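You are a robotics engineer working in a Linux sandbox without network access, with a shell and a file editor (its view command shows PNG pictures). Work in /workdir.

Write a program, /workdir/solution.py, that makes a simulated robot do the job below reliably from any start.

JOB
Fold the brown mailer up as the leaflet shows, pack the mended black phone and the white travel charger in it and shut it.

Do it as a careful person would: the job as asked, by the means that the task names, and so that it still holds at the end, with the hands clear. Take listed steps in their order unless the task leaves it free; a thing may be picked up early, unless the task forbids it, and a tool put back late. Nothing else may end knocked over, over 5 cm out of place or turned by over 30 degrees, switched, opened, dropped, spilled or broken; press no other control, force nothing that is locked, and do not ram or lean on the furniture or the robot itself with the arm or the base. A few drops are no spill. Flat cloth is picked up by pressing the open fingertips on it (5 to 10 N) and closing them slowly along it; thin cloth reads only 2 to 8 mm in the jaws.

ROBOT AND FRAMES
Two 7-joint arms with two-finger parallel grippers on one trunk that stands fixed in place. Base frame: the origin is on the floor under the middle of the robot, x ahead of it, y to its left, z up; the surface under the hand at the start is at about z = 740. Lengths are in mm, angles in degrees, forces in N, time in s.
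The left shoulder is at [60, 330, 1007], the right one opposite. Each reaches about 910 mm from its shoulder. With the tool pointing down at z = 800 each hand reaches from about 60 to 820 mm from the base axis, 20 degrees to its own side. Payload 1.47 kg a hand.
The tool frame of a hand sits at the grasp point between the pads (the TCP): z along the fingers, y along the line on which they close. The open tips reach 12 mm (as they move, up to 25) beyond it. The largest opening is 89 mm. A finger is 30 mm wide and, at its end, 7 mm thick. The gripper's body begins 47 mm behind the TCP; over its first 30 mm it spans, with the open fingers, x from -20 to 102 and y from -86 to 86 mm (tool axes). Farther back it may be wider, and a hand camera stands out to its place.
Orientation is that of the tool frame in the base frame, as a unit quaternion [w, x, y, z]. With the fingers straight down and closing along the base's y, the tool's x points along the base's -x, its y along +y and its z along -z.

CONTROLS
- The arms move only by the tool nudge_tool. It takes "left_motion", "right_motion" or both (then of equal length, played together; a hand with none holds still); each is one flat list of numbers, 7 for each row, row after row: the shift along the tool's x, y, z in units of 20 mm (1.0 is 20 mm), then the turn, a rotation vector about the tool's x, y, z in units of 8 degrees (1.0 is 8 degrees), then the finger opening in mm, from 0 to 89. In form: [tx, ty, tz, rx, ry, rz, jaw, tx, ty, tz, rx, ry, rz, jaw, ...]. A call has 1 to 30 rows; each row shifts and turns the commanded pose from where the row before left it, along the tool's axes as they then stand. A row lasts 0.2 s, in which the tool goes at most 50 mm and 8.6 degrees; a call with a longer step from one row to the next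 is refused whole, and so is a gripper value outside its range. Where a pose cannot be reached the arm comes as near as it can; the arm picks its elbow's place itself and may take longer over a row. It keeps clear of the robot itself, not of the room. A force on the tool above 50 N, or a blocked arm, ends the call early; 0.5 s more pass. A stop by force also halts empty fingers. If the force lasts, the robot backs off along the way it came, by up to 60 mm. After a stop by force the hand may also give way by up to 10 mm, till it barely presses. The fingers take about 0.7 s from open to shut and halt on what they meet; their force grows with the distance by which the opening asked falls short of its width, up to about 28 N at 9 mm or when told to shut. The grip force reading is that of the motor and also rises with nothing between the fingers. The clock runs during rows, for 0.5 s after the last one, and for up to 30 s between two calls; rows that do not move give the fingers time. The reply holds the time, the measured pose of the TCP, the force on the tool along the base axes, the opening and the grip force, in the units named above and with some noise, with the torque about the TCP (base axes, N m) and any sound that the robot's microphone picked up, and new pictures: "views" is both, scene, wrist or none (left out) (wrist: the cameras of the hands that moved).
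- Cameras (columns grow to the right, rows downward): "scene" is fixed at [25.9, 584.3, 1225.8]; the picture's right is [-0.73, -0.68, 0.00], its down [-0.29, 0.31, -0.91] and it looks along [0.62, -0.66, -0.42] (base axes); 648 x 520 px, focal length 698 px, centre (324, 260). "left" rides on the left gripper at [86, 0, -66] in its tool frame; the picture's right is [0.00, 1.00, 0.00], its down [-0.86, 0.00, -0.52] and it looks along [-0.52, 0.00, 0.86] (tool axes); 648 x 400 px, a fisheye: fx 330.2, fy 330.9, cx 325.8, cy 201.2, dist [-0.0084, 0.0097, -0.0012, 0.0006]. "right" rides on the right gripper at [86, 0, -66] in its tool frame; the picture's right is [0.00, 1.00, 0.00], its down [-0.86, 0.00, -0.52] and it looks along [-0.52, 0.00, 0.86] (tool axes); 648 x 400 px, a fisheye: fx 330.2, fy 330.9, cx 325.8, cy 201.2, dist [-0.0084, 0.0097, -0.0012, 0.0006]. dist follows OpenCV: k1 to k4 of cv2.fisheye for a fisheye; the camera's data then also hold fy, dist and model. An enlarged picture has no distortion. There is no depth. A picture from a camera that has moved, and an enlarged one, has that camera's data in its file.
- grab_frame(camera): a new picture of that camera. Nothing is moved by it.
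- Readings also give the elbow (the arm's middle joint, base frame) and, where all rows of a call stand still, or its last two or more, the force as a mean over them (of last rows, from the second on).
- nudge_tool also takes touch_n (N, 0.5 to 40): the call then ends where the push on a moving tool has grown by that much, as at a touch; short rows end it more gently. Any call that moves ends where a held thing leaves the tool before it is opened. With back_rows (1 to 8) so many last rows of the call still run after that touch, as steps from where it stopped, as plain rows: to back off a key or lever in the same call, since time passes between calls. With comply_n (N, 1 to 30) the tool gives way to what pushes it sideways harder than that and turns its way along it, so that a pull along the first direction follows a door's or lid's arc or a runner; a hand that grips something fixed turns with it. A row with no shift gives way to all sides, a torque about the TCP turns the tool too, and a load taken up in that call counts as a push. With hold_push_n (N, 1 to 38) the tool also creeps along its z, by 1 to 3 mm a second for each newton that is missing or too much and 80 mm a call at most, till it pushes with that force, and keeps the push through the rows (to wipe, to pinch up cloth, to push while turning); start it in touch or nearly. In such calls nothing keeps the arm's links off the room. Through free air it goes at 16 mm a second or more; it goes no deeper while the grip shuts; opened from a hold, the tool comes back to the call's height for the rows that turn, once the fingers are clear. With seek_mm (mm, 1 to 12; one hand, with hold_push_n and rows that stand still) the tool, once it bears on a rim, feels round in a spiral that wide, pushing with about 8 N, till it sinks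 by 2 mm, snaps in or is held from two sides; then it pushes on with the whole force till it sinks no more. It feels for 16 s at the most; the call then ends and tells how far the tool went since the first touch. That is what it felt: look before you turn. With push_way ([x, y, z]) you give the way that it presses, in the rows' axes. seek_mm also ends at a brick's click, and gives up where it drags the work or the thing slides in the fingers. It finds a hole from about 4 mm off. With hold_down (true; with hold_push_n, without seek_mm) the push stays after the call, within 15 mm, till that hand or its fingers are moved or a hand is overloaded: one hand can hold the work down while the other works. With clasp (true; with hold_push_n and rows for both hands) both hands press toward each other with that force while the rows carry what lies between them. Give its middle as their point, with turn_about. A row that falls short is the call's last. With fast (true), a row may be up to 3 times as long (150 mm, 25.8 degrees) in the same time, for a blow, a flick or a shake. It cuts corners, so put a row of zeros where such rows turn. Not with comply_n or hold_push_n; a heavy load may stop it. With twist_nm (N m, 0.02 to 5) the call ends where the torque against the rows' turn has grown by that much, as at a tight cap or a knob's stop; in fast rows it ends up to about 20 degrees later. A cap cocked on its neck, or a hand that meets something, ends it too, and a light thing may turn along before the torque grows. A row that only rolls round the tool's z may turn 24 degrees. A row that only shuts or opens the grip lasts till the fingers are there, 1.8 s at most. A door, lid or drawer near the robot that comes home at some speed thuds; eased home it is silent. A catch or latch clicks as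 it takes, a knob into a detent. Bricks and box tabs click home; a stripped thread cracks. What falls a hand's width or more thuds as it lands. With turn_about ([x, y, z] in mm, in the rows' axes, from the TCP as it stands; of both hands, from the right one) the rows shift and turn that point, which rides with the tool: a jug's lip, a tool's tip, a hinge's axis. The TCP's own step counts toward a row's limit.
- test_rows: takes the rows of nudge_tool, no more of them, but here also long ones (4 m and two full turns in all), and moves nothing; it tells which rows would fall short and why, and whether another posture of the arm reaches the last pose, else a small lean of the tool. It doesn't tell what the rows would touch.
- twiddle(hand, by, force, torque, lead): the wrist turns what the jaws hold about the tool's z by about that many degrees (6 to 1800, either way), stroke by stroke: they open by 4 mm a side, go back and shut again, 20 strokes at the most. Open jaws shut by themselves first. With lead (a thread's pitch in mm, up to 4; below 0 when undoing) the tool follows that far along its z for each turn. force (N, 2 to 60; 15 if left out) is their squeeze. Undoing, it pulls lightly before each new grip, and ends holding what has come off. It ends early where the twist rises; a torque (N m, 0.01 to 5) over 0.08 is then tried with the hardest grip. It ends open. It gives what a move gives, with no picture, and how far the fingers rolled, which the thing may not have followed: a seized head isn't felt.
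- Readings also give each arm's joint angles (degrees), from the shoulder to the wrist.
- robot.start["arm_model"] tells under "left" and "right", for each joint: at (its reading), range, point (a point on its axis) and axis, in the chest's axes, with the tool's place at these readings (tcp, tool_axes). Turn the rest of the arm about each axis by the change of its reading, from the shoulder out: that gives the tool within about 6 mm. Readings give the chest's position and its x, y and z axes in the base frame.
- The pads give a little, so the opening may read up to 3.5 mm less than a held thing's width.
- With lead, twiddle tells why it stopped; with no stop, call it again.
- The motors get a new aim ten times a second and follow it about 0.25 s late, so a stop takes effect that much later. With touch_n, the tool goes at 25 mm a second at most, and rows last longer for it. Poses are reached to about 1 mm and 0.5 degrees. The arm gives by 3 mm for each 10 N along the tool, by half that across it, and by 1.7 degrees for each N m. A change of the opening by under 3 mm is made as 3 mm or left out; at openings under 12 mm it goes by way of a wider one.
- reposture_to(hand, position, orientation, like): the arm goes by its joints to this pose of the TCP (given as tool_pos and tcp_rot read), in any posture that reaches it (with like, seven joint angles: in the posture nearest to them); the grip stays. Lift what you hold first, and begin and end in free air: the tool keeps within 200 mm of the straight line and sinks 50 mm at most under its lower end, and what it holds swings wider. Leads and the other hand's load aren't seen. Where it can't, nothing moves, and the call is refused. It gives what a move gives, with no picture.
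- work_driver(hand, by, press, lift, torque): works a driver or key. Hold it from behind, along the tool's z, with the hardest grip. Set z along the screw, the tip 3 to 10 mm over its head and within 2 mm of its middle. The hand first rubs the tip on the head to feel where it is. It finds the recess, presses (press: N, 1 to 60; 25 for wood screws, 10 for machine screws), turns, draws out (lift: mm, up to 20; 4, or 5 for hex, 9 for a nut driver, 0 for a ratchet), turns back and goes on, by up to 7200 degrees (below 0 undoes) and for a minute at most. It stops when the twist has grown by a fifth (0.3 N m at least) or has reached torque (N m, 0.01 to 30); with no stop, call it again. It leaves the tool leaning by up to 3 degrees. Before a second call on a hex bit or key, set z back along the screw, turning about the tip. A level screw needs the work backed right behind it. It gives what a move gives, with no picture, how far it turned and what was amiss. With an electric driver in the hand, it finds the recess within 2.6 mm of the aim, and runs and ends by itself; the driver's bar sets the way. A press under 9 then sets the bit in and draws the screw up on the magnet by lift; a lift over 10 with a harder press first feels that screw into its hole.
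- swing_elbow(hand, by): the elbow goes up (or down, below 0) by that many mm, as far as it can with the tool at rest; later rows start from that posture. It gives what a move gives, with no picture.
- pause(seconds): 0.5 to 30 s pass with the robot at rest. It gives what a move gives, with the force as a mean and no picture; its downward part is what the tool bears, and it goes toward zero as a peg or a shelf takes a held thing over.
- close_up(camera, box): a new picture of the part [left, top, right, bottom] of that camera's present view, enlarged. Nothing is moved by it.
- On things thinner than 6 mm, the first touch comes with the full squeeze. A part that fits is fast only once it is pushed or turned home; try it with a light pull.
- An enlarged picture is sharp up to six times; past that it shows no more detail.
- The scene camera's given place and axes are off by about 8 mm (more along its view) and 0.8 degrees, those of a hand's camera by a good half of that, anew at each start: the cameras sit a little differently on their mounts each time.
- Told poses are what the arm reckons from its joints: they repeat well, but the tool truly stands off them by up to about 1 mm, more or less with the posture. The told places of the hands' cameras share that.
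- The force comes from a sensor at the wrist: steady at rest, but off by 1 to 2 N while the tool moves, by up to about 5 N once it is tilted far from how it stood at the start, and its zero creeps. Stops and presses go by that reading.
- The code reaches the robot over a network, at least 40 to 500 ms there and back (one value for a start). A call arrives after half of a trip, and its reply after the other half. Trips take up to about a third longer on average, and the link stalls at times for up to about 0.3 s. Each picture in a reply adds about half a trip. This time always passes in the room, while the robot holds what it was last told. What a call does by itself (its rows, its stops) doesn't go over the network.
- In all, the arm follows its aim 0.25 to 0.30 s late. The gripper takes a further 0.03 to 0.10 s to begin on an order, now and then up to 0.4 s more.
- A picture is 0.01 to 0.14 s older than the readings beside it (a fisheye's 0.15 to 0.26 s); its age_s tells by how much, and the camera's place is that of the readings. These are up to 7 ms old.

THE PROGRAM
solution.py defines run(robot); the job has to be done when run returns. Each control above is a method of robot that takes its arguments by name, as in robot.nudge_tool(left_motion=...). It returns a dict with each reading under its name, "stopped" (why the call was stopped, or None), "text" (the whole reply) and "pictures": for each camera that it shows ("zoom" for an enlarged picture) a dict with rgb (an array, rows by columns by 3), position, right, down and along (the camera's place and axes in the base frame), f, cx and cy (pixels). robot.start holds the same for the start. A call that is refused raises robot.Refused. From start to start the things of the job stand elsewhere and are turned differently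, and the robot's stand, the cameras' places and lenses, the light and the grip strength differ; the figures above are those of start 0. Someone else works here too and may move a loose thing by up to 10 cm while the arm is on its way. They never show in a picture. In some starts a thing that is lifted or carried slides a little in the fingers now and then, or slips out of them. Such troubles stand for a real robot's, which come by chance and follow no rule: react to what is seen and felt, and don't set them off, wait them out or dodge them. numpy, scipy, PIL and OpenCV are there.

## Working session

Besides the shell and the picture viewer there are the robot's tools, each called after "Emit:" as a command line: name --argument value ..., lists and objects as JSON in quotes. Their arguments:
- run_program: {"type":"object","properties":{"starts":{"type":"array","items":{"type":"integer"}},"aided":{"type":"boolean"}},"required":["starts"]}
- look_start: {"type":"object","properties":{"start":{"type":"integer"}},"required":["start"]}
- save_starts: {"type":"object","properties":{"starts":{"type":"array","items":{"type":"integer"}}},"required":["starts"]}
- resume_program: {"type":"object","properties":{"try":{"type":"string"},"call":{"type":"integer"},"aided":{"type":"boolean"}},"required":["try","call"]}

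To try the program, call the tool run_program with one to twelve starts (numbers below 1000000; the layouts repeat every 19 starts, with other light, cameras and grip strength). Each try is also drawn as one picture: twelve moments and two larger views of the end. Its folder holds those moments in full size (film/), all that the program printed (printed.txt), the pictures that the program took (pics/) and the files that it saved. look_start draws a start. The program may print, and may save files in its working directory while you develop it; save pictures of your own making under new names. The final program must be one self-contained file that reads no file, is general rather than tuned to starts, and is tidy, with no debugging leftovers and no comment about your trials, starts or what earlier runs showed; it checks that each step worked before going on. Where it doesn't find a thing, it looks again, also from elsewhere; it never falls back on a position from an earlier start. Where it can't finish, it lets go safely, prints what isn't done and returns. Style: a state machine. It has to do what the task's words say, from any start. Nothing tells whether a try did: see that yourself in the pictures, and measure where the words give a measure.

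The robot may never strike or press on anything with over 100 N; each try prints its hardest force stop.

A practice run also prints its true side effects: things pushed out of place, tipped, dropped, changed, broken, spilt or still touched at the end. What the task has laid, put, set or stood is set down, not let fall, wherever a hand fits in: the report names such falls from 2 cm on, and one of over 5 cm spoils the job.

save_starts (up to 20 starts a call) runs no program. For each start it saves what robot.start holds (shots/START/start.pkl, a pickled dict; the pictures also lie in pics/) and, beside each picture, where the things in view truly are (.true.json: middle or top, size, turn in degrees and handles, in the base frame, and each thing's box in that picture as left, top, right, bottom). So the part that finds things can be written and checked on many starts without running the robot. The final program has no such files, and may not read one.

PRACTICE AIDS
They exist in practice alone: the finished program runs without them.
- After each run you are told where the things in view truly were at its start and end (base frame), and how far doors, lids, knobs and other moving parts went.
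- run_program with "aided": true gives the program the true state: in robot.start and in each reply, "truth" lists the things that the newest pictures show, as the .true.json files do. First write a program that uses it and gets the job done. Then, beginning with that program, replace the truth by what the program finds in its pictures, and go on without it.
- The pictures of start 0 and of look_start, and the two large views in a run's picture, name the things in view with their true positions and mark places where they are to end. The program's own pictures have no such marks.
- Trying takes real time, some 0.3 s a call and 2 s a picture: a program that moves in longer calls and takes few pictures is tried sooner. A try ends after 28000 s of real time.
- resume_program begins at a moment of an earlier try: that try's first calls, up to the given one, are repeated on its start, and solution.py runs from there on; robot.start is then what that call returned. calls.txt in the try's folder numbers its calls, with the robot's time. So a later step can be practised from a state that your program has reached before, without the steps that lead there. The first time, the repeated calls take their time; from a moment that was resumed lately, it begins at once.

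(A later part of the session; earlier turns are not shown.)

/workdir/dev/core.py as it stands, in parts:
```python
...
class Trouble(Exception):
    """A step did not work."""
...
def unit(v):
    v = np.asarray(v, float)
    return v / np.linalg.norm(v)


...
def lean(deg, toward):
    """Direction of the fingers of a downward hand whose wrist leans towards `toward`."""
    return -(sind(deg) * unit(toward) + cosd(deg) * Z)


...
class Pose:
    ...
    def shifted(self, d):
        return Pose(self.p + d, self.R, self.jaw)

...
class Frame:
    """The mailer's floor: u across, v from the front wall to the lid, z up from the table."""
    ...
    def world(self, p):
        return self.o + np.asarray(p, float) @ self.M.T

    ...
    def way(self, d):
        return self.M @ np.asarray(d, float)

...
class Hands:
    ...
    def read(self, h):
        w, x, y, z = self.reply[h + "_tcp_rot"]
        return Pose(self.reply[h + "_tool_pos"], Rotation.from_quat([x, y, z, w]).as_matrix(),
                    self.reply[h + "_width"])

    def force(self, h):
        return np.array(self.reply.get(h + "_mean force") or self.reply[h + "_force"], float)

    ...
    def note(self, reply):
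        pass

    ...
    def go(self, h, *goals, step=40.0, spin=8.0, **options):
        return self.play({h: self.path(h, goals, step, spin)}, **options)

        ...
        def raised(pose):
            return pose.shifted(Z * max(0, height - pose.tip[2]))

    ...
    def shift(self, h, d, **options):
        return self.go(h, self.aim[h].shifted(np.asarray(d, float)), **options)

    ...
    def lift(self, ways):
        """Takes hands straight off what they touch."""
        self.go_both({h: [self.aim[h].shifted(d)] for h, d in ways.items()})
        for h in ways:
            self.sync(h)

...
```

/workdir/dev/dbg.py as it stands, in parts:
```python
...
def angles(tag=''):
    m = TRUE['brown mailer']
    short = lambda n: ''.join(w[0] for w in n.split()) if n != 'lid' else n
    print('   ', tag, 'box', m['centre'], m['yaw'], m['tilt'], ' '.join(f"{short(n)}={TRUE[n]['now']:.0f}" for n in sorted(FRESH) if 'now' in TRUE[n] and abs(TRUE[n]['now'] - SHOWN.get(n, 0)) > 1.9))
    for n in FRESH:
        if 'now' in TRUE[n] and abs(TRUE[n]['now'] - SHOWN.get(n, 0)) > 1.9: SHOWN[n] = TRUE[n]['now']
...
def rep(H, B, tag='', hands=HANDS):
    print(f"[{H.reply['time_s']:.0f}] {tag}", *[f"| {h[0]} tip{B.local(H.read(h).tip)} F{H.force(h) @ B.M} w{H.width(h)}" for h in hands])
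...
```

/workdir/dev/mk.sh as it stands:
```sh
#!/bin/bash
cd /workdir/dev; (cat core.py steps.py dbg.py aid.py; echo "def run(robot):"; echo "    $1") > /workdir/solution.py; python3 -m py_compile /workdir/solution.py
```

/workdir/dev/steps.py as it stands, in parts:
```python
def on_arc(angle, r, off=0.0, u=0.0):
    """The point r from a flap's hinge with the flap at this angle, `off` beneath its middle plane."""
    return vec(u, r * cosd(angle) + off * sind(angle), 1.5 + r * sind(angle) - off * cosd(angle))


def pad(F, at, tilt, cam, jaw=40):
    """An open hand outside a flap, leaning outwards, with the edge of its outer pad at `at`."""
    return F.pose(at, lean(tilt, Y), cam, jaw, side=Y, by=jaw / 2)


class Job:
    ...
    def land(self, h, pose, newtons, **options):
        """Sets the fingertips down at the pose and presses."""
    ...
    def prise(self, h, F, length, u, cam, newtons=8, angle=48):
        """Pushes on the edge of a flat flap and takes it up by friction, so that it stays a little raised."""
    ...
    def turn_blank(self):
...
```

```bash
cd /workdir/dev; cat steps.py; cat dbg.py; cat aid.py | cut -c1-220
```

```text
def on_arc(angle, r, off=0.0, u=0.0):
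    """The point r from a flap's hinge with the flap at this angle, `off` beneath its middle plane."""
    return vec(u, r * cosd(angle) + off * sind(angle), 1.5 + r * sind(angle) - off * cosd(angle))


def pad(F, at, tilt, cam, jaw=40):
    """An open hand outside a flap, leaning outwards, with the edge of its outer pad at `at`."""
    return F.pose(at, lean(tilt, Y), cam, jaw, side=Y, by=jaw / 2)


class Job:
    def __init__(self, robot):
        self.H = Hands(robot)
        self.table = 740.0

    def land(self, h, pose, newtons, **options):
        """Sets the fingertips down at the pose and presses."""
        H = self.H
        if np.linalg.norm(H.aim[h].p - pose.p - 7 * Z) > 0.1:
            H.go(h, pose.shifted(7 * Z))
        if not H.touch(h, -16 * Z, step=2.5):
            raise Trouble("the fingers met nothing")
        H.push(h, -Z, newtons, [H.aim[h]] * (3 if newtons < 8 else 6), **options)

    def hold(self, h, pose, newtons=18):
        self.land(h, pose, newtons, hold_down=True)

    def prise(self, h, F, length, u, cam, newtons=8, angle=48):
        """Pushes on the edge of a flat flap and takes it up by friction, so that it stays a little raised."""
        H = self.H
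        H.go(h, pad(F, (u, length + 7, 7), 9, cam))
        free = H.force(h)
        self.land(h, pad(F, (u, length + 7, 0), 9, cam), 3)
        ahead = 4.0
        for _ in range(12):
            H.shift(h, F.way(-ahead * Y), step=2)
            _, back, up = (H.force(h) - free) @ F.M
            missing = newtons - back + 0.5 * max(up, 0)
            if missing < 1.5:
                break
            ahead = min(2.0, missing / 2.5)
        else:
            raise Trouble("the finger did not meet the flap's edge")
        rep(H, F, 'seek', [h])
        start = H.aim[h]
        path = [start.shifted(F.way(on_arc(a, length) - on_arc(0, length))) for a in np.linspace(4, angle, 12)]
        H.push(h, F.way(-on_arc(angle / 4, 1e3)), newtons, path[:6])
        rep(H, F, 'half', [h])
        H.push(h, F.way(-on_arc(angle * 0.75, 1e3)), newtons, [p.shifted(H.aim[h].p - path[5].p) for p in path[6:]], views='wrist')
        rep(H, F, 'lifted', [h]); angles()
        H.lift({h: F.way((0, 40, 8))})

    def turn_blank(self):
        H, B = self.H, self.locate()
        goal = Frame((np.clip(480, self.edge + 112, self.edge + 175), -55, self.table), 0)
        swing = wrap(goal.yaw - B.yaw - 90) + 90

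        def fork(F, h, u, z):
            return F.pose((-SIGN[h] * (u + 15), 162.3, z), -Z, SIGN[h] * X, 72)

        H.travel({h: fork(B, h, 120, 9) for h in HANDS}, self.table + 120, B.world((0, 160, 0))[1])
        z = {}
        for h in HANDS:
            H.touch(h, -16 * Z)
            z[h] = min(0, B.local(H.aim[h].tip)[2]) - 1.2
        rep(H, B, 'table')
        H.go_both({h: [fork(B, h, 120, z[h]), fork(B, h, 103, z[h])] for h in HANDS}, step=8)
        n = int(max(abs(swing) / 3, np.linalg.norm(goal.o - B.o) / 10)) + 2
        c0, c1 = B.world((0, 42, 0)), goal.world((0, 42, 0))
        frames = [Frame(c0 + (c1 - c0) * k - rot(Z, B.yaw + swing * k) @ (42 * Y), B.yaw + swing * k) for k in np.arange(1, n + 1) / n]
        H.play({h: [fork(F, h, 103, z[h]) for F in frames] for h in HANDS})
        rep(H, goal, 'turned')
        for h in HANDS: joints(H, h)
        H.go_both({h: [fork(goal, h, 108, 10), fork(goal, h, 108, 100)] for h in HANDS})
        B = self.locate(); angles(f'want {goal.o} {goal.yaw}')
        if abs(wrap(B.yaw - goal.yaw)) > 10: raise Trouble('not turned')

    def back_wall(self):
        H, B = self.H, self.locate()
        tuck = Frame(B.world((0, 212, 0)), B.yaw)
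        H.travel({"left": pad(tuck, (0, 64, 40), 9, X), "right": B.pose((0, 150, 40), lean(35, -Y), X)}, self.table + 100, B.world((0, 120, 0))[1])
        self.hold("right", B.pose((0, 150, 5), lean(35, -Y), X))
        self.prise("left", tuck, 56, 0, X, angle=60)
        H.lift({"right": 30 * Z}); peek(H, 'left')
        if 'tuck flap' in FRESH and TRUE['tuck flap']['now'] < 8: raise Trouble('flat')
        H.go_both({"left": [B.pose((0, 290, 30), lean(38, Y), X)], "right": [B.pose((0, -28, 40), lean(55, -Y), X)]})
        self.hold("right", B.pose((0, -28, 9), lean(55, -Y), X), 20)
        rep(H, B, 'held'); joints(H, 'right')
        F = Frame(B.world((0, 51.5, 0)), B.yaw)
        at = lambda a, r, tilt, off=5: F.pose(on_arc(a, r, off), lean(tilt, Y), X)
        H.go("left", at(2, 235, 38, 2), at(2, 207, 38, 2), step=12)
        H.go("left", *[at(a, np.interp(a, (0, 50), (207, 190)), 38) for a in range(8, 105, 8)], step=25, views='wrist'); angles('up'); rep(H, B)
        H.go("left", at(100, 48, 35), step=20)
        arc = [at(a, 48, np.interp(a, (100, 140), (35, 15)), 3) for a in range(85, 156, 10)]
        H.go("left", *arc[2:], step=10, views='wrist'); angles('folded'); rep(H, B)
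        H.wait(8)
        H.go("left", *arc[::-1], F.pose((0, 80, 70), lean(35, Y), X), step=15)
        H.lift({"right": 40 * Z}); peek(H, 'right')

    def front_wall(self):
        H, B = self.H, self.locate()
        F = Frame(B.world((0, -51.5, 0)), B.yaw + 180, -1)
        H.travel({"right": pad(F, (-25, 69, 60), 9, X), "left": B.pose((-30, 12, 250), lean(29, (-1, -0.3, 0)), -X)}, self.table + 250, B.o[1])
        self.hold("left", B.pose((-20, 22, 10), lean(29, (-1, -0.3, 0)), -X))
        self.prise("right", F, 61, -26, X); peek(H, 'right')
        at = lambda a, r, tilt, off=1.5: pad(F, on_arc(a, r, off, 35), tilt, X)
        H.go("right", at(6, 75, 30), at(6, 55, 30), step=12)
        arc = [at(a, np.interp(a, (6, 70), (55, 48)), np.interp(a, (80, 140), (30, 20))) for a in range(15, 156, 10)]
        H.go("right", *arc, step=10, views='wrist'); angles('folded'); rep(H, B)
        H.wait(8)
        H.go("right", *arc[::-1][:9], arc[6].shifted(60 * Z), step=15)
        H.lift({"left": 240 * Z}); peek(H, 'right')

    def turn_box(self):
        H, B = self.H, self.locate()
        goal = Frame((max(self.edge + 90, 450), 50, self.table), 90)
        swing = wrap(goal.yaw - B.yaw)
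        pinch = lambda F, r, jaw: F.pose((0, -51.5 - r * cosd(83), 1.5 + r * sind(83)), lean(7, -Y), X, 0).opened(jaw)
        H.travel({"right": pinch(B, 90, 40), "left": Pose((B.o[0], 330, self.table + 250), tool_axes(-Z, X), 0)}, self.table + 130, B.o[1])
        H.go("right", pinch(B, 28, 40))
        w = H.grip("right", 0); print('pinch', w)
        n = int(abs(swing) / 5) + 2
        H.play({"right": [pinch(Frame(B.o + (goal.o - B.o) * k, B.yaw + swing * k), 28, 0) for k in np.arange(1, n + 1) / n]})
        H.grip("right", 40)
        H.go("right", pinch(goal, 130, 40))
        B = self.locate(); angles(f'want {goal.o} {goal.yaw}')

    def steady(self, B, holder, other):
        """One hand goes to `other` while the holder presses on the box's floor."""
        H, S = self.H, B.mirrored(SIGN[holder])
        worker = HAND[-SIGN[holder]]
        H.travel({holder: S.pose((20, -5, 130), lean(22, X), -Y), worker: other}, self.table + 130, B.o[1])
        self.hold(holder, S.pose((20, -5, 4), lean(22, X), -Y), 16)

    def ears(self, h):
        H, B = self.H, self.locate()
        S = B.mirrored(SIGN[h])
        at = lambda u, v, z=24: S.pose((u, v, z), lean(55, X), -Y)
        self.steady(B, HAND[-SIGN[h]], at(170, 85, 80))
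        for w in (1, -1):
            sweep = [at(*p) for p in ((122, 94 * w), (122, 55 * w), (113, 32 * w), (98, 15 * w), (80, 12 * w), (57, 20 * w))]
            H.go(h, at(170, 94 * w, 40), sweep[0], step=30)
            H.go(h, *sweep[1:4], step=10, views='wrist'); angles('swept')
            H.go(h, *sweep[4:], step=8, views='wrist'); angles('poked'); rep(H, S)
            H.wait(3)
            H.go(h, sweep[4], at(100, 30 * w), at(170, 30 * w, 40), step=14, views='wrist'); angles('rest')

    def left_ears(self):
        self.ears("left")
        self.H.lift({"right": 130 * Z})

    def right_ears(self):
        self.ears("right")
        self.H.lift({"left": 130 * Z})

    def side_wall(self, h):
        H, B = self.H, self.locate()
        S = B.mirrored(SIGN[h])
        top = Frame(S.world((153, 0, 0)), B.yaw - 90 * SIGN[h], SIGN[h])
        F = Frame(S.world((88.3, 0, 0)), top.yaw, SIGN[h])
        holder = HAND[-SIGN[h]]
        self.steady(B, holder, pad(top, (25, 70, 40), 9, X))
        self.prise(h, top, 62, 25, X, newtons=6, angle=50); peek(H, h)
        at = lambda v, z, tilt, jaw=40: pad(F, (0, v, z), tilt, X, jaw)
        H.go(h, at(150, 6, 30), at(120, 6, 30), step=12)
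        H.go(h, *[at(*on_arc(a, np.interp(a, (5, 60), (120, 108)), 1.5)[1:], 30) for a in range(10, 111, 10)], step=20, views='wrist'); angles('up'); rep(H, S)
        H.go(h, at(0, 110, 30), at(60, 125, 30), at(110, 125, 25), step=20, views='wrist'); angles('rest')
        inner = lambda u, z, tilt, jaw: S.pose((u, 0, z), lean(tilt, X), -Y, jaw, side=-X, by=jaw / 2)
        H.go(h, inner(185, 110, 25, 50), inner(180, 72, 25, 50), step=20)
        for p in ((140, 85, 25, 50), (95, 100, 25, 50), (65, 92, 25, 50), (48, 68, 25, 48), (48, 46, 12, 43), (60, 30, 0, 31), (74, 26, 0, 17), (81, 26, 0, 7)):
            H.go(h, inner(*p), step=8, views='wrist'); angles(p); rep(H, S, '', [h])
        H.grip(h, 0); peek(H, h)
        H.grip(h, 24); peek(H, h)
        H.lift({h: 110 * Z}); peek(H, h)
        H.lift({holder: 130 * Z})

    def right_wall(self):
        self.side_wall("right")

    def left_wall(self):
        self.side_wall("left")

np.set_printoptions(precision=1, suppress=True, linewidth=200)
TRUE = {}
FRESH = []
SHOWN = {}
def _note(self, r):
    if r.get('truth') is not None:
        FRESH[:] = [t['name'].replace('brown mailer ', '') for t in r['truth']]
        for t in r['truth']: TRUE[t['name'].replace('brown mailer ', '')] = t
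    extra = [l for l in r['text'].split('\n') if l and l != 'taken' and not l.startswith(('left_', 'right_', 'chest', 'time_s', 'left joints allow', 'right joints allow')) and 'as much as was asked' not in l and 'f, cx and cy' not in l]
    if r.get('right_elbow') and r['right_elbow'][1] < -400: extra.append(f'ELBOW {r["right_elbow"]}')
    if extra: print('   >>', ' | '.join(extra)[:300])
Hands.note = _note
def true_frame():
    m = TRUE['brown mailer']; yaw = m['yaw']
    a = np.array(m['centre'][:2]); R = rot(Z, yaw)[:2, :2]
    piv = {'back wall': (0, 51.5), 'front wall': (0, -51.5), 'left outer wall': (-88.3, 0), 'right outer wall': (88.3, 0)}
    P = [(np.zeros(2), a)] + [(np.array(v), np.array(TRUE[n]['pivot'][:2])) for n, v in piv.items() if n in FRESH]
    L = np.array([p[0] for p in P]); Wd = np.array([p[1] for p in P])
    if len(P) > 2:
        l, w = L - L.mean(0), Wd - Wd.mean(0)
        y2 = np.degrees(np.arctan2((l[:, 0] * w[:, 1] - l[:, 1] * w[:, 0]).sum(), (l * w).sum()))
        yaw += .5 * np.clip(wrap(y2 - yaw), -.9, .9)
    o = (Wd - L @ rot(Z, yaw)[:2, :2].T).mean(0)
    return Frame([*o, 740], yaw)
def angles(tag=''):
    m = TRUE['brown mailer']
    short = lambda n: ''.join(w[0] for w in n.split()) if n != 'lid' else n
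    print('   ', tag, 'box', m['centre'], m['yaw'], m['tilt'], ' '.join(f"{short(n)}={TRUE[n]['now']:.0f}" for n in sorted(FRESH) if 'now' in TRUE[n] and abs(TRUE[n]['now'] - SHOWN.get(n, 0)) > 1.9))
    for n in FRESH:
        if 'now' in TRUE[n] and abs(TRUE[n]['now'] - SHOWN.get(n, 0)) > 1.9: SHOWN[n] = TRUE[n]['now']
def peek(H, cam='scene', tag=''):
    H.note(H.robot.grab_frame(camera=cam)); angles(tag)
def rep(H, B, tag='', hands=HANDS):
    print(f"[{H.reply['time_s']:.0f}] {tag}", *[f"| {h[0]} tip{B.local(H.read(h).tip)} F{H.force(h) @ B.M} w{H.width(h)}" for h in hands])
def joints(H, h): print('   ', h, np.round(H.reply[h + '_joint angles']))
def _locate(self):
    self.H.note(self.H.robot.grab_frame(camera='scene'))
    return true_frame()
Job.locate = _locate
def begin(robot, edge=345):
    if 'arm_model' not in robot.start: robot.start['arm_model'] = MODEL
    J = Job(robot); J.H.note(robot.start); J.edge = edge
    return J
def attempt(J, *names):
    for n in names:
        print('==', n, 't=%.0f' % J.H.reply['time_s'])
        try:
            getattr(J, n)()
        except Trouble as e:
            print('TROUBLE', e); rep(J.H, true_frame()); peek(J.H)
            for h in HANDS: joints(J.H, h)
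            return False
    return True
MODEL = {'left': {'at': [44.23, -18.02, -7.76, 118.25, -2.42, 79.71, -142.59], 'range': [[-175.0, 175.0], [-116.0, 118.0], [-175.0, 175.0], [-3.0, 181.0], [-175.0, 175.0], [-95.0, 178.0], [-175.0, 175.0]], 'point': [[60.
```

Emit:
resume_program --try "021_start11" --call 12 --aided true

```text
start 11: the program ran to its end; ended at 187 s after 86 calls; force stops 0; side effects: parcel is still touched; picture: runs/025_start11/film.png
truly, at the start (base frame, mm): brown mailer middle [493.0, -6.0, 741.0], turned -90.0 degrees; mended black phone middle [528.0, -349.0, 748.0], turned -25.0 degrees; brown mailer inside top [497.0, -6.0, 743.0], turned -90.0 degrees; white travel charger middle [544.0, 284.0, 751.0], turned 104.0 degrees; brown mailer right back ear middle [573.0, -113.0, 741.0], turned to 0.0 degrees (shut 90.0, open 0.0); brown mailer right inner wall middle [492.0, -191.0, 741.0], turned to -0.0 degrees (shut 90.0, open 0.0); brown mailer right lid wing middle [655.0, -106.0, 741.0], turned to 0.0 degrees (shut 90.0, open 0.0); brown mailer right wall top middle [492.0, -158.0, 741.0], turned to -0.0 degrees (shut 90.0, open 0.0); brown mailer right outer wall middle [492.0, -125.0, 741.0], turned to -0.0 degrees (shut 90.0, open 0.0); brown mailer left front ear middle [413.0, 102.0, 741.0], turned to -0.0 degrees (shut 90.0, open 0.0); brown mailer lid middle [655.0, -6.0, 741.0], turned to -0.0 degrees (shut 90.0, open 0.0); brown mailer back wall middle [575.0, -6.0, 741.0], turned to -0.0 degrees (shut 90.0, open 0.0); brown mailer left outer wall middle [494.0, 114.0, 741.0], turned to -0.0 degrees (shut 90.0, open 0.0); brown mailer front wall middle [411.0, -5.0, 741.0], turned to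 0.0 degrees (shut 90.0, open 0.0); brown mailer right front ear middle [412.0, -113.0, 741.0], turned to -0.0 degrees (shut 90.0, open 0.0); brown mailer left wall top middle [494.0, 147.0, 741.0], turned to -0.0 degrees (shut 90.0, open 0.0)
truly, at the end (base frame, mm): brown mailer middle [503.0, 24.0, 741.0], turned 43.0 degrees; mended black phone middle [528.0, -349.0, 748.0], turned -25.0 degrees; brown mailer inside top [500.0, 27.0, 743.0], turned 43.0 degrees; brown mailer right inner wall middle [638.0, 152.0, 742.0], turned to -0.1 degrees (shut 90.0, open 0.0); brown mailer right wall top middle [614.0, 129.0, 742.0], turned to -0.1 degrees (shut 90.0, open 0.0); brown mailer back wall middle [463.0, 66.0, 771.0], turned to 77.7 degrees (shut 90.0, open 0.0); brown mailer front wall middle [559.0, -35.0, 743.0], turned to 3.3 degrees (shut 90.0, open 0.0); brown mailer right outer wall middle [590.0, 106.0, 742.0], turned to 0.1 degrees (shut 90.0, open 0.0); brown mailer left outer wall middle [417.0, -58.0, 742.0], turned to 0.2 degrees (shut 90.0, open 0.0); brown mailer left back ear middle [383.0, -5.0, 769.0], turned to -12.0 degrees (shut 90.0, open 0.0); brown mailer right back ear middle [541.0, 109.0, 775.0], turned to 86.2 degrees (shut 90.0, open 0.0); brown mailer left front ear middle [481.0, -109.0, 743.0], turned to 0.1 degrees (shut 90.0, open 0.0); brown mailer right lid wing middle [524.0, 147.0, 850.0], turned to 0.1 degrees (shut 90.0, open 0.0); brown mailer lid middle [452.0, 78.0, 850.0], turned to -0.1 degrees (shut 90.0, open 0.0); brown mailer left wall top middle [392.0, -81.0, 742.0], turned to 0.0 degrees (shut 90.0, open 0.0); brown mailer left lid wing middle [379.0, 10.0, 850.0], turned to 0.1 degrees (shut 90.0, open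 0.0)
truly, parts that move: brown mailer right back ear turns from 90 (shut) to 0 (open) degrees: 0 at the start, -26.3 to 149.2 on the way, 86.2 at the end; brown mailer right inner wall turns from 90 (shut) to 0 (open) degrees: -0 at the start, -0.1 to -0 on the way, -0.1 at the end; brown mailer right lid wing turns from 90 (shut) to 0 (open) degrees: 0 at the start, 0 to 0.1 on the way, 0.1 at the end; brown mailer right wall top turns from 90 (shut) to 0 (open) degrees: -0 at the start, -0.1 to -0 on the way, -0.1 at the end; brown mailer right outer wall turns from 90 (shut) to 0 (open) degrees: -0 at the start, -0 to 0.4 on the way, 0.1 at the end; brown mailer left front ear turns from 90 (shut) to 0 (open) degrees: -0 at the start, -0 to 0.1 on the way, 0.1 at the end; brown mailer lid turns from 90 (shut) to 0 (open) degrees: -0 at the start, -11.6 to 10.5 on the way, -0.1 at the end; brown mailer back wall turns from 90 (shut) to 0 (open) degrees: -0 at the start, -0 to 145.9 on the way, 77.7 at the end
== back_wall t=24
[47] seek | l tip[ 0.6 36.   3.8] F[-2.2  9.3  5.3] w41.4
[49] half | l tip[ 0.4 29.1 29.9] F[0.4 8.8 0.8] w41.4
[51] lifted | l tip[ 0.4  6.2 53. ] F[-0.3  5.   3.4] w40.7
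     box [483.0, -52.0, 742.0] 0.0 0 tf=63
     box [483.0, -52.0, 742.0] 0.0 0 tf=28
[61] held | l tip[  0.5 290.3  30.5] F[-1.  -0.3  0.1] w0.0 | r tip[  1.1 -27.4   8.7] F[-7.1 -3.2 18.1] w0.0
    right [ -2.  29.  12. 129.  79.  50. -61.]
    up box [483.0, -51.0, 741.0] 0.0 0 bw=89 lid=10 tf=38
[69]  | l tip[  1.4  11.2 186.4] F[-1.2  0.5  2. ] w0.0 | r tip[  1.5 -27.2   8.8] F[-5.8 -2.  19.2] w0.0
    folded box [484.0, -53.0, 741.0] 0.0 0 bw=144 lbe=-18 lid=-8 rbe=-18 tf=20
[73]  | l tip[ 3.2 15.  30.3] F[-5.1 11.2 14.6] w0.0 | r tip[  2.8 -28.2   8.8] F[-5.5 -4.6 21.1] w0.0
     box [485.0, -54.0, 741.0] 0.0 0 bw=85 lbe=-12 lid=-0 rbe=-12 tf=22
== front_wall t=86
[113] seek | r tip[-24.7  41.3   3.6] F[-0.6  8.7  4. ] w41.4
[115] half | r tip[-26.5  29.8  27.3] F[ 0.2 -0.2  0.1] w40.0
[117] lifted | r tip[-26.7  10.6  34. ] F[ 1.1  8.9 -7.4] w38.1
     box [487.0, -55.0, 741.0] 0.0 0 bw=74 fw=4
     box [487.0, -55.0, 741.0] 0.0 0 
    folded box [487.0, -55.0, 741.0] 0.0 0 
[124]  | l tip[-18.9  20.    9.2] F[-2.7  4.2 17.2] w0.0 | r tip[34.7 10.2 29.7] F[-0.6 -0.3 -0.2] w40.0
     box [487.0, -56.0, 741.0] 0.0 0 tf=35
== turn_box t=138
pinch 0.0
    want [450.  50. 740.] 90 box [501.0, 22.0, 741.0] 43.0 0 
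== left_ears t=156
    swept box [503.0, 24.0, 741.0] 43.0 0 bw=90 rbe=82
    poked box [503.0, 24.0, 741.0] 43.0 0 bw=79 rbe=149
[179]  | l tip[58.3 20.4 23.1] F[-0.4  0.4  2.7] w0.0 | r tip[-18.4  -5.3   3.1] F[-5.7  0.1 16.5] w0.0
    rest box [503.0, 24.0, 741.0] 43.0 0 rbe=86
   >> left hand out of reach, approached as far as the arm can: row 1 (row 1: the arm is stretched; short by 22.0 mm and 0.0 degrees)
TROUBLE a pose is out of reach
[186]  | l tip[168.6  27.5  40. ] F[-0.8  0.8  2.3] w0.0 | r tip[-21.3  -5.    3.1] F[-5.2  0.1 16.4] w0.0
     box [503.0, 24.0, 741.0] 43.0 0 
    left [ -1.  84.   6.  20.  33. 115. -42.]
    right [ 31.  25.   6. 133.   1.  -0.  82.]
```

```bash
cd /workdir/dev; python3 - <<'E'
import re
s=open('steps.py').read()
a=s.index("    def prise(");b=s.index("    def turn_blank(")
s=s[:a]+'''    def prise(self, h, F, length, u, cam, newtons=10, angle=48):
        """Pushes on the edge of a flat flap and takes it up by friction, so that it stays a little raised."""
        H = self.H
        for push in (newtons, newtons + 2, newtons + 4):
            H.go(h, pad(F, (u, length + 7, 7), 9, cam))
            free = H.force(h)
            self.land(h, pad(F, (u, length + 7, 0), 9, cam), 3)
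            ahead = 4.0
            for _ in range(14):
                H.shift(h, F.way(-ahead * Y), step=2)
                _, back, up = (H.force(h) - free) @ F.M
                missing = push - back + 0.5 * max(up, 0)
                if missing < 1.5:
                    break
                ahead = min(2.0, missing / 2.5)
            rep(H, F, 'seek', [h])
            low = 0
            for leg in ((1.5, 3, 5, 7, 9, 11, 13, 16, 19, 22), np.linspace(26, angle, 7)):
                origin = H.aim[h].shifted(-F.way(on_arc(low, length)))
                H.push(h, F.way(-on_arc((low + leg[-1]) / 2, 1e3)), push, [origin.shifted(F.way(on_arc(a, length))) for a in leg])
                low = leg[-1]
                rep(H, F, 'leg', [h])
                held = (H.force(h) - free) @ F.way(unit(on_arc(low, 1e3))) > 0.4 * push
                if not held:
                    break
            H.lift({h: F.way((0, 40, 8))})
            if held or low == angle:
                return
        raise Trouble("the flap's edge slips off the finger")

'''+s[b:]
s=s.replace("lean(29, (-1, -0.3, 0)), -X))\n        self.prise(\"right\", F, 61, -26, X)","lean(29, (-1, -0.3, 0)), -X), 22)\n        self.prise(\"right\", F, 61, -26, X, 11)")
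s=s.replace('self.prise("left", tuck, 56, 0, X, angle=60)','self.prise("left", tuck, 56, 0, X, 9, angle=60)')
s=s.replace("newtons=6, angle=50","newtons=8, angle=50")
open('steps.py','w').write(s)
E
cat ../runs/025_start11/calls.txt | cut -c1-110 | sed -n 30,50p; ./mk.sh "attempt(begin(robot),'front_wall','turn_box','left_ears','right_ears','right_wall')"
```

```text
30 50.8 s nudge_tool
31 52.0 s nudge_tool
32 52.9 s nudge_tool
33 53.0 s grab_frame
34 55.6 s nudge_tool
35 57.4 s nudge_tool
36 59.0 s nudge_tool
37 60.9 s nudge_tool
38 62.6 s nudge_tool
39 69.1 s nudge_tool
40 71.5 s nudge_tool
41 73.4 s nudge_tool
42 82.0 s pause
43 85.5 s nudge_tool
44 86.4 s nudge_tool
45 86.5 s grab_frame
46 86.7 s grab_frame
47 89.2 s nudge_tool
48 91.0 s reposture_to
49 94.3 s reposture_to
50 97.8 s nudge_tool
```

Emit:
resume_program --try "025_start11" --call 45 --aided true

```text
start 11: the program ran to its end; ended at 191 s after 56 calls; force stops 0; side effects: parcel is still touched; picture: runs/026_start11/film.png
truly, at the start (base frame, mm): brown mailer middle [493.0, -6.0, 741.0], turned -90.0 degrees; mended black phone middle [528.0, -349.0, 748.0], turned -25.0 degrees; brown mailer inside top [497.0, -6.0, 743.0], turned -90.0 degrees; white travel charger middle [544.0, 284.0, 751.0], turned 104.0 degrees; brown mailer right back ear middle [573.0, -113.0, 741.0], turned to 0.0 degrees (shut 90.0, open 0.0); brown mailer right inner wall middle [492.0, -191.0, 741.0], turned to -0.0 degrees (shut 90.0, open 0.0); brown mailer right lid wing middle [655.0, -106.0, 741.0], turned to 0.0 degrees (shut 90.0, open 0.0); brown mailer right wall top middle [492.0, -158.0, 741.0], turned to -0.0 degrees (shut 90.0, open 0.0); brown mailer right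 outer wall middle [492.0, -125.0, 741.0], turned to -0.0 degrees (shut 90.0, open 0.0); brown mailer left front ear middle [413.0, 102.0, 741.0], turned to -0.0 degrees (shut 90.0, open 0.0); brown mailer lid middle [655.0, -6.0, 741.0], turned to -0.0 degrees (shut 90.0, open 0.0); brown mailer back wall middle [575.0, -6.0, 741.0], turned to -0.0 degrees (shut 90.0, open 0.0); brown mailer left outer wall middle [494.0, 114.0, 741.0], turned to -0.0 degrees (shut 90.0, open 0.0); brown mailer front wall middle [411.0, -5.0, 741.0], turned to 0.0 degrees (shut 90.0, open 0.0); brown mailer right front ear middle [412.0, -113.0, 741.0], turned to -0.0 degrees (shut 90.0, open 0.0); brown mailer left wall top middle [494.0, 147.0, 741.0], turned to -0.0 degrees (shut 90.0, open 0.0)
truly, at the end (base frame, mm): brown mailer middle [496.0, 24.0, 741.0], turned 42.0 degrees; mended black phone middle [528.0, -349.0, 748.0], turned -25.0 degrees; brown mailer inside top [493.0, 27.0, 743.0], turned 42.0 degrees; brown mailer right inner wall middle [633.0, 150.0, 742.0], turned to -0.1 degrees (shut 90.0, open 0.0); brown mailer right wall top middle [609.0, 127.0, 742.0], turned to -0.0 degrees (shut 90.0, open 0.0); brown mailer back wall middle [457.0, 67.0, 771.0], turned to 77.8 degrees (shut 90.0, open 0.0); brown mailer front wall middle [545.0, -29.0, 763.0], turned to 46.3 degrees (shut 90.0, open 0.0); brown mailer right outer wall middle [584.0, 105.0, 742.0], turned to 0.1 degrees (shut 90.0, open 0.0); brown mailer left outer wall middle [408.0, -56.0, 742.0], turned to 0.0 degrees (shut 90.0, open 0.0); brown mailer left back ear middle [375.0, -2.0, 769.0], turned to -12.0 degrees (shut 90.0, open 0.0); brown mailer right back ear middle [536.0, 109.0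, 775.0], turned to 85.4 degrees (shut 90.0, open 0.0); brown mailer left front ear middle [465.0, -101.0, 763.0], turned to 0.1 degrees (shut 90.0, open 0.0); brown mailer right lid wing middle [519.0, 147.0, 850.0], turned to 0.1 degrees (shut 90.0, open 0.0); brown mailer lid middle [445.0, 80.0, 850.0], turned to 0.1 degrees (shut 90.0, open 0.0); brown mailer left wall top middle [383.0, -79.0, 742.0], turned to -0.0 degrees (shut 90.0, open 0.0); brown mailer right front ear middle [624.0, 44.0, 763.0], turned to 0.2 degrees (shut 90.0, open 0.0)
truly, parts that move: brown mailer right back ear turns from 90 (shut) to 0 (open) degrees: 0 at the start, -26.3 to 148.2 on the way, 85.4 at the end; brown mailer right inner wall turns from 90 (shut) to 0 (open) degrees: -0 at the start, -0.1 to -0 on the way, -0.1 at the end; brown mailer right lid wing turns from 90 (shut) to 0 (open) degrees: 0 at the start, 0 to 0.1 on the way, 0.1 at the end; brown mailer right wall top turns from 90 (shut) to 0 (open) degrees: -0 at the start, -0.1 to -0 on the way, -0 at the end; brown mailer right outer wall turns from 90 (shut) to 0 (open) degrees: -0 at the start, -0 to 0.4 on the way, 0.1 at the end; brown mailer left front ear turns from 90 (shut) to 0 (open) degrees: -0 at the start, -0 to 0.1 on the way, 0.1 at the end; brown mailer lid turns from 90 (shut) to 0 (open) degrees: -0 at the start, -11.6 to 10.5 on the way, 0.1 at the end; brown mailer back wall turns from 90 (shut) to 0 (open) degrees: -0 at the start, -0 to 145.9 on the way, 77.8 at the end
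== front_wall t=86
[116] seek | r tip[-25.   40.2   3.6] F[-2.2 14.4  7.6] w42.9
[118] leg | r tip[-25.1  36.5  23.7] F[ 0.5 11.8  0.2] w42.2
[121] leg | r tip[-24.9  21.6  47.5] F[ 0.7 13.   2.1] w41.1
     box [486.0, -55.0, 741.0] 0.0 0 bw=79 fw=19 lbe=-12 rbe=-12
    folded box [489.0, -41.0, 741.0] 8.0 0 fw=100
[128]  | l tip[-15.7  27.3   9. ] F[-2.2 16.1 22.1] w0.0 | r tip[47.6 -8.4 42.4] F[  2.4 -25.3  20.4] w44.4
     box [487.0, -43.0, 741.0] 8.0 0 fw=58 tf=29
== turn_box t=142
pinch 0.0
    want [450.  50. 740.] 90 box [494.0, 22.0, 741.0] 42.0 0 bw=73 fw=46
== left_ears t=160
    swept box [496.0, 24.0, 741.0] 42.0 0 bw=90 rbe=82
    poked box [496.0, 24.0, 741.0] 42.0 0 bw=78 rbe=148
[183]  | l tip[57.6 20.  23.1] F[-0.9  0.1  2.6] w0.0 | r tip[-17.   -4.3   3. ] F[-4.4 -0.6 15.8] w0.0
    rest box [496.0, 24.0, 741.0] 42.0 0 rbe=85
   >> left hand out of reach, approached as far as the arm can: row 1 (row 1: the arm is stretched; short by 20.0 mm and 0.0 degrees)
TROUBLE a pose is out of reach
[191]  | l tip[168.   25.1  38.7] F[-0.2  1.   2.5] w0.0 | r tip[-19.7  -4.4   3. ] F[-3.9 -0.6 15.3] w0.0
     box [496.0, 24.0, 741.0] 42.0 0 
    left [ -1.  84.   6.  20.  33. 116. -42.]
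    right [ 32.  24.   5. 134.  -3.  -1.  87.]
```

```bash
cd /workdir/runs/026_start11; ls pics film | head -50; sed -n 60,72p calls.txt
```

```text
film:
00_24s.png
01_36s.png
02_53s.png
03_69s.png
04_87s.png
05_106s.png
06_119s.png
07_142s.png
08_158s.png
09_160s.png
10_191s.png
11_191s.png

pics:
059_right.json
059_right.png
060_scene.json
060_scene.png
088_right.json
088_right.png
090_right.json
090_right.png
096_right.json
096_right.png
097_scene.json
097_scene.png
109_scene.json
109_scene.png
110_scene.json
110_scene.png
120_left.json
120_left.png
122_left.json
122_left.png
124_left.json
124_left.png
127_scene.json
127_scene.png
60 111.3 s nudge_tool
61 112.2 s nudge_tool
62 113.1 s nudge_tool
63 114.0 s nudge_tool
64 114.9 s nudge_tool
65 115.8 s nudge_tool
66 118.5 s nudge_tool
67 120.6 s nudge_tool
68 121.7 s nudge_tool
69 121.8 s grab_frame
70 124.3 s nudge_tool
71 128.1 s nudge_tool
72 136.7 s pause
```

View /workdir/runs/026_start11/film.png

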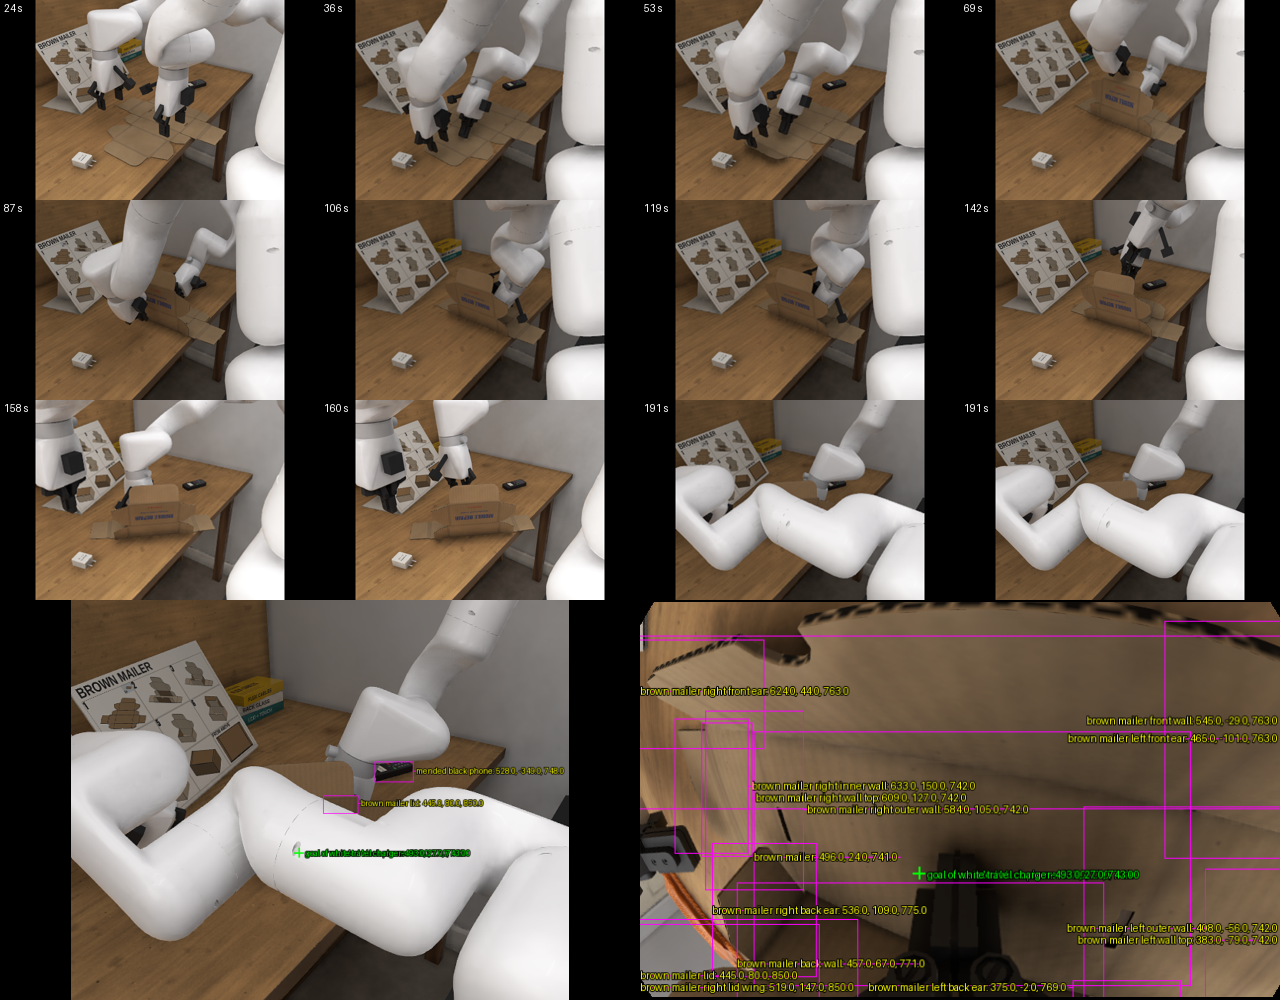

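```bash
cd /workdir/runs/026_start11; python3 -c "
from PIL import Image
a=[Image.open(f'pics/{n}.png') for n in ('090_right','096_right')]
im=Image.new('RGB',(1296,400));im.paste(a[0],(0,0));im.paste(a[1],(648,0));im.save('/workdir/tmp/v.png')"; cat pics/090_right.json | head -40 | tr -d '\n ' | cut -c1-600; cat ../../dev/geo.py
```

```text
{"position":[616.3,-92.0,869.8],"right":[-0.0129,-0.9502,-0.3114],"down":[-0.8668,-0.1447,0.4773],"along":[-0.4987,0.276,-0.8217],"f":330.2,"cx":325.8,"cy":201.2,"fy":330.9,"dist":[-0.0084,0.0097,-0.0012,0.0006],"model":"fisheye","age_s":0.229}
exec(open('/workdir/dev/xlib.py').read()); exec(open('/workdir/dev/kin.py').read())
import cv2, pickle, itertools
from scipy.spatial import ConvexHull
def project(cam,P):
    d=P-np.array(cam['position']); x=d@np.array(cam['right']); y=d@np.array(cam['down']); z=d@np.array(cam['along'])
    if cam.get('model')=='fisheye':
        r=np.hypot(x,y)+1e-9; th=np.arctan2(r,z); k=cam['dist']; t=th*(1+k[0]*th**2+k[1]*th**4+k[2]*th**6+k[3]*th**8)
        return np.stack([cam['cx']+cam['f']*t*x/r, cam['cy']+cam['fy']*t*y/r],-1)
    return np.stack([cam['cx']+cam['f']*x/z, cam['cy']+cam['f']*y/z],-1)
def prism(yz, x0, x1): return np.array([(x, y, z) for x in (x0, x1) for y, z in yz], float)
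def cuboid(c, h): return np.array([np.array(c) + np.array(s) * h for s in itertools.product((-1, 1), repeat=3)], float)
def bar(a, b, r, x):
    a, b = np.array(a, float), np.array(b, float); d = unit(b - a); n = np.array([-d[1], d[0]])
    return prism([a - d * r * .7 + n * r * .7, a - d * r * .7 - n * r * .7, a + n * r, a - n * r, b + n * r, b - n * r, b + d * r * .7 + n * r * .7, b + d * r * .7 - n * r * .7], -x, x)
def gripper(w):
    t = tip(w); h = w / 2; parts = {}
    for s in (1, -1):
        m = np.array([1, s, 1])
        parts['pad%d' % s] = prism([(h, t), (h + 4, t), (h + 7, t - 3), (h + 7, t - 38), (h, t - 38)], -15, 15) * m
        parts['fing%d' % s] = prism([(h + 6, t - 8), (h + 12, t - 12), (h + 14, t - 34), (h + 32, t - 57), (h + 32, t - 65), (h + 24, t - 67), (h + 4, t - 48), (h + 1, t - 38)], -10, 10) * m
        parts['outer%d' % s] = bar((35, -91), (h + 26, t - 61), 10, 9) * m
        parts['inner%d' % s] = bar((20, -76), (h + 11, t - 46), 6, 16) * m
    parts['body'] = np.vstack([cuboid((0, 0, -49), A(18, 40, 2)), cuboid((0, 0, -70), A(22, 50, 2)), cuboid((0, 0, -125), A(30, 42, 2))])
    ring = np.array([(40 * cosd(a), 40 * sind(a)) for a in range(0, 360, 30)])
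    parts['wrist'] = np.array([(x, y, z) for x, y in ring for z in (-125, -290)])
    parts['cam'] = cuboid((0, 0, 0), A(12, 13, 12)) @ rot(Y, -31).T + A(92, 0, -76)
    parts['strut'] = np.vstack([cuboid((30, 0, -122), A(4, 5, 4)), cuboid((88, 0, -80), A(4, 5, 4))])
    parts['rear'] = cuboid((-45, 0, -105), A(10, 20, 18))
    return parts
def draw(im, cam, pts, col, k=1):
    uv = project(cam, pts) * k
    cv2.polylines(im, [cv2.convexHull(uv.astype(np.float32)).astype(np.int32)], True, col, 1, cv2.LINE_AA)
```

View /workdir/tmp/v.png

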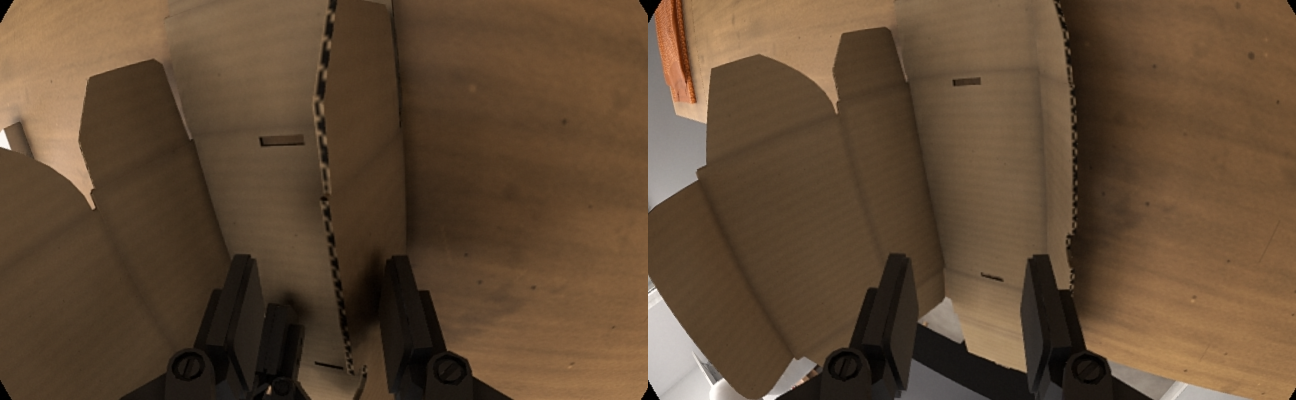

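```bash
cd /workdir/dev; cat >> aid.py <<'E'
def probe(J):
    H, B = J.H, J.locate()
    F = Frame(B.world((0, -51.5, 0)), B.yaw + 180, -1)
    H.aim['right'].jaw = 40; H.aim['left'].jaw = 0
    at = lambda a, r, tilt, off=1.5: pad(F, on_arc(a, r, off, 35), tilt, X)
    H.go("right", at(6, 75, 30), at(6, 55, 30), step=12)
    for a in range(15, 156, 10):
        H.go("right", at(a, np.interp(a, (6, 70), (55, 48)), np.interp(a, (80, 140), (30, 20))), step=10, views='wrist' if a > 80 else 'none')
        if a > 80: angles(a); rep(H, B); print(H.reply['right_torque'], H.reply['left_torque'])
        if np.linalg.norm(H.force('right')) > 20: break
    H.note(H.robot.grab_frame(camera='left')); angles()
E
./mk.sh "probe(begin(robot))"
```

```text
(no output)
```

Emit:
resume_program --try "026_start11" --call 69 --aided true

```text
start 11: the program ran to its end; ended at 136 s after 15 calls; force stops 0; side effects: parcel is still touched; parcel front is still touched; parcel lid is still touched; picture: runs/027_start11/film.png
truly, at the start (base frame, mm): brown mailer middle [493.0, -6.0, 741.0], turned -90.0 degrees; mended black phone middle [528.0, -349.0, 748.0], turned -25.0 degrees; brown mailer inside top [497.0, -6.0, 743.0], turned -90.0 degrees; white travel charger middle [544.0, 284.0, 751.0], turned 104.0 degrees; brown mailer right back ear middle [573.0, -113.0, 741.0], turned to 0.0 degrees (shut 90.0, open 0.0); brown mailer right inner wall middle [492.0, -191.0, 741.0], turned to -0.0 degrees (shut 90.0, open 0.0); brown mailer right lid wing middle [655.0, -106.0, 741.0], turned to 0.0 degrees (shut 90.0, open 0.0); brown mailer right wall top middle [492.0, -158.0, 741.0], turned to -0.0 degrees (shut 90.0, open 0.0); brown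 mailer right outer wall middle [492.0, -125.0, 741.0], turned to -0.0 degrees (shut 90.0, open 0.0); brown mailer left front ear middle [413.0, 102.0, 741.0], turned to -0.0 degrees (shut 90.0, open 0.0); brown mailer lid middle [655.0, -6.0, 741.0], turned to -0.0 degrees (shut 90.0, open 0.0); brown mailer back wall middle [575.0, -6.0, 741.0], turned to -0.0 degrees (shut 90.0, open 0.0); brown mailer left outer wall middle [494.0, 114.0, 741.0], turned to -0.0 degrees (shut 90.0, open 0.0); brown mailer front wall middle [411.0, -5.0, 741.0], turned to 0.0 degrees (shut 90.0, open 0.0); brown mailer right front ear middle [412.0, -113.0, 741.0], turned to -0.0 degrees (shut 90.0, open 0.0); brown mailer left wall top middle [494.0, 147.0, 741.0], turned to -0.0 degrees (shut 90.0, open 0.0)
truly, at the end (base frame, mm): brown mailer middle [489.0, -51.0, 741.0], turned 2.0 degrees; brown mailer inside top [488.0, -47.0, 743.0], turned 2.0 degrees; white travel charger middle [544.0, 284.0, 751.0], turned 104.0 degrees; brown mailer back wall middle [486.0, 7.0, 772.0], turned to 78.9 degrees (shut 90.0, open 0.0); brown mailer front wall middle [490.0, -97.0, 771.0], turned to 99.8 degrees (shut 90.0, open 0.0); brown mailer right front ear middle [598.0, -93.0, 770.0], turned to 0.2 degrees (shut 90.0, open 0.0); brown mailer left back ear middle [379.0, 7.0, 769.0], turned to -12.0 degrees (shut 90.0, open 0.0); brown mailer left outer wall middle [370.0, -56.0, 742.0], turned to 0.1 degrees (shut 90.0, open 0.0); brown mailer left front ear middle [383.0, -102.0, 770.0], turned to 0.1 degrees (shut 90.0, open 0.0); brown mailer lid middle [485.0, 22.0, 850.0], turned to 0.6 degrees (shut 90.0, open 0.0); brown mailer right outer wall middle [607.0, -46.0, 742.0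], turned to 0.2 degrees (shut 90.0, open 0.0); brown mailer left lid wing middle [386.0, 18.0, 850.0], turned to 0.1 degrees (shut 90.0, open 0.0); brown mailer left wall top middle [336.0, -57.0, 742.0], turned to 0.0 degrees (shut 90.0, open 0.0); brown mailer right lid wing middle [585.0, 26.0, 851.0], turned to 0.1 degrees (shut 90.0, open 0.0); brown mailer right back ear middle [593.0, 16.0, 769.0], turned to -12.0 degrees (shut 90.0, open 0.0); brown mailer right wall top middle [641.0, -44.0, 742.0], turned to -0.1 degrees (shut 90.0, open 0.0)
truly, parts that move: brown mailer right back ear turns from 90 (shut) to 0 (open) degrees: 0 at the start, -12.1 to 0 on the way, -12 at the end; brown mailer right inner wall turns from 90 (shut) to 0 (open) degrees: -0 at the start, -0 to -0 on the way, -0 at the end; brown mailer right lid wing turns from 90 (shut) to 0 (open) degrees: 0 at the start, 0 to 0.1 on the way, 0.1 at the end; brown mailer right wall top turns from 90 (shut) to 0 (open) degrees: -0 at the start, -0.1 to -0 on the way, -0.1 at the end; brown mailer right outer wall turns from 90 (shut) to 0 (open) degrees: -0 at the start, -0 to 0.4 on the way, 0.2 at the end; brown mailer left front ear turns from 90 (shut) to 0 (open) degrees: -0 at the start, -0 to 0.1 on the way, 0.1 at the end; brown mailer lid turns from 90 (shut) to 0 (open) degrees: -0 at the start, -0.4 to 0.6 on the way, 0.6 at the end; brown mailer back wall turns from 90 (shut) to 0 (open) degrees: -0 at the start, -0 to 85.4 on the way, 78.9 at the end
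    85 box [487.0, -55.0, 741.0] 0.0 0 bw=79 fw=83 lbe=-12 rbe=-12
[132]  | l tip[-19.4  20.4   9.5] F[-3.7  5.4 21.2] w0.0 | r tip[ 35.6 -41.1  59.3] F[ 0.2 -3.5 -0.6] w40.3
[-0.03, -0.12, -0.09] [0.18, 0.09, 0.0]
    95 box [487.0, -55.0, 741.0] 0.0 0 fw=92
[133]  | l tip[-19.4  20.4   9.5] F[-3.5  5.  20.9] w0.0 | r tip[ 35.9 -32.3  59.3] F[-1.  -3.5  0.4] w40.3
[-0.06, -0.14, -0.09] [0.21, 0.06, 0.01]
    105 box [487.0, -55.0, 741.0] 0.0 0 fw=99
[134]  | l tip[-19.4  20.5   9.5] F[-3.4  5.6 20.8] w0.0 | r tip[ 35.8 -26.2  58.1] F[-1.3 -6.2  2.4] w40.7
[-0.14, -0.06, -0.09] [0.13, 0.06, -0.05]
    115 box [488.0, -53.0, 741.0] 1.0 0 
[134]  | l tip[-18.8  21.7   9.2] F[-2.4  6.9 21.5] w0.0 | r tip[ 38.1 -22.3  56.7] F[ -2.1 -12.7   5.3] w42.2
[-0.38, 0.0, 0.08] [-0.04, 0.3, 0.18]
    125 box [488.0, -51.0, 741.0] 2.0 0 
[135]  | l tip[-18.1  23.    9.3] F[-2.1  9.1 22.5] w0.0 | r tip[ 40.3 -18.8  55.5] F[ -0.8 -18.2  10.7] w42.9
[-0.59, 0.06, 0.2] [-0.14, 0.43, 0.27]
     box [489.0, -51.0, 741.0] 2.0 0
```

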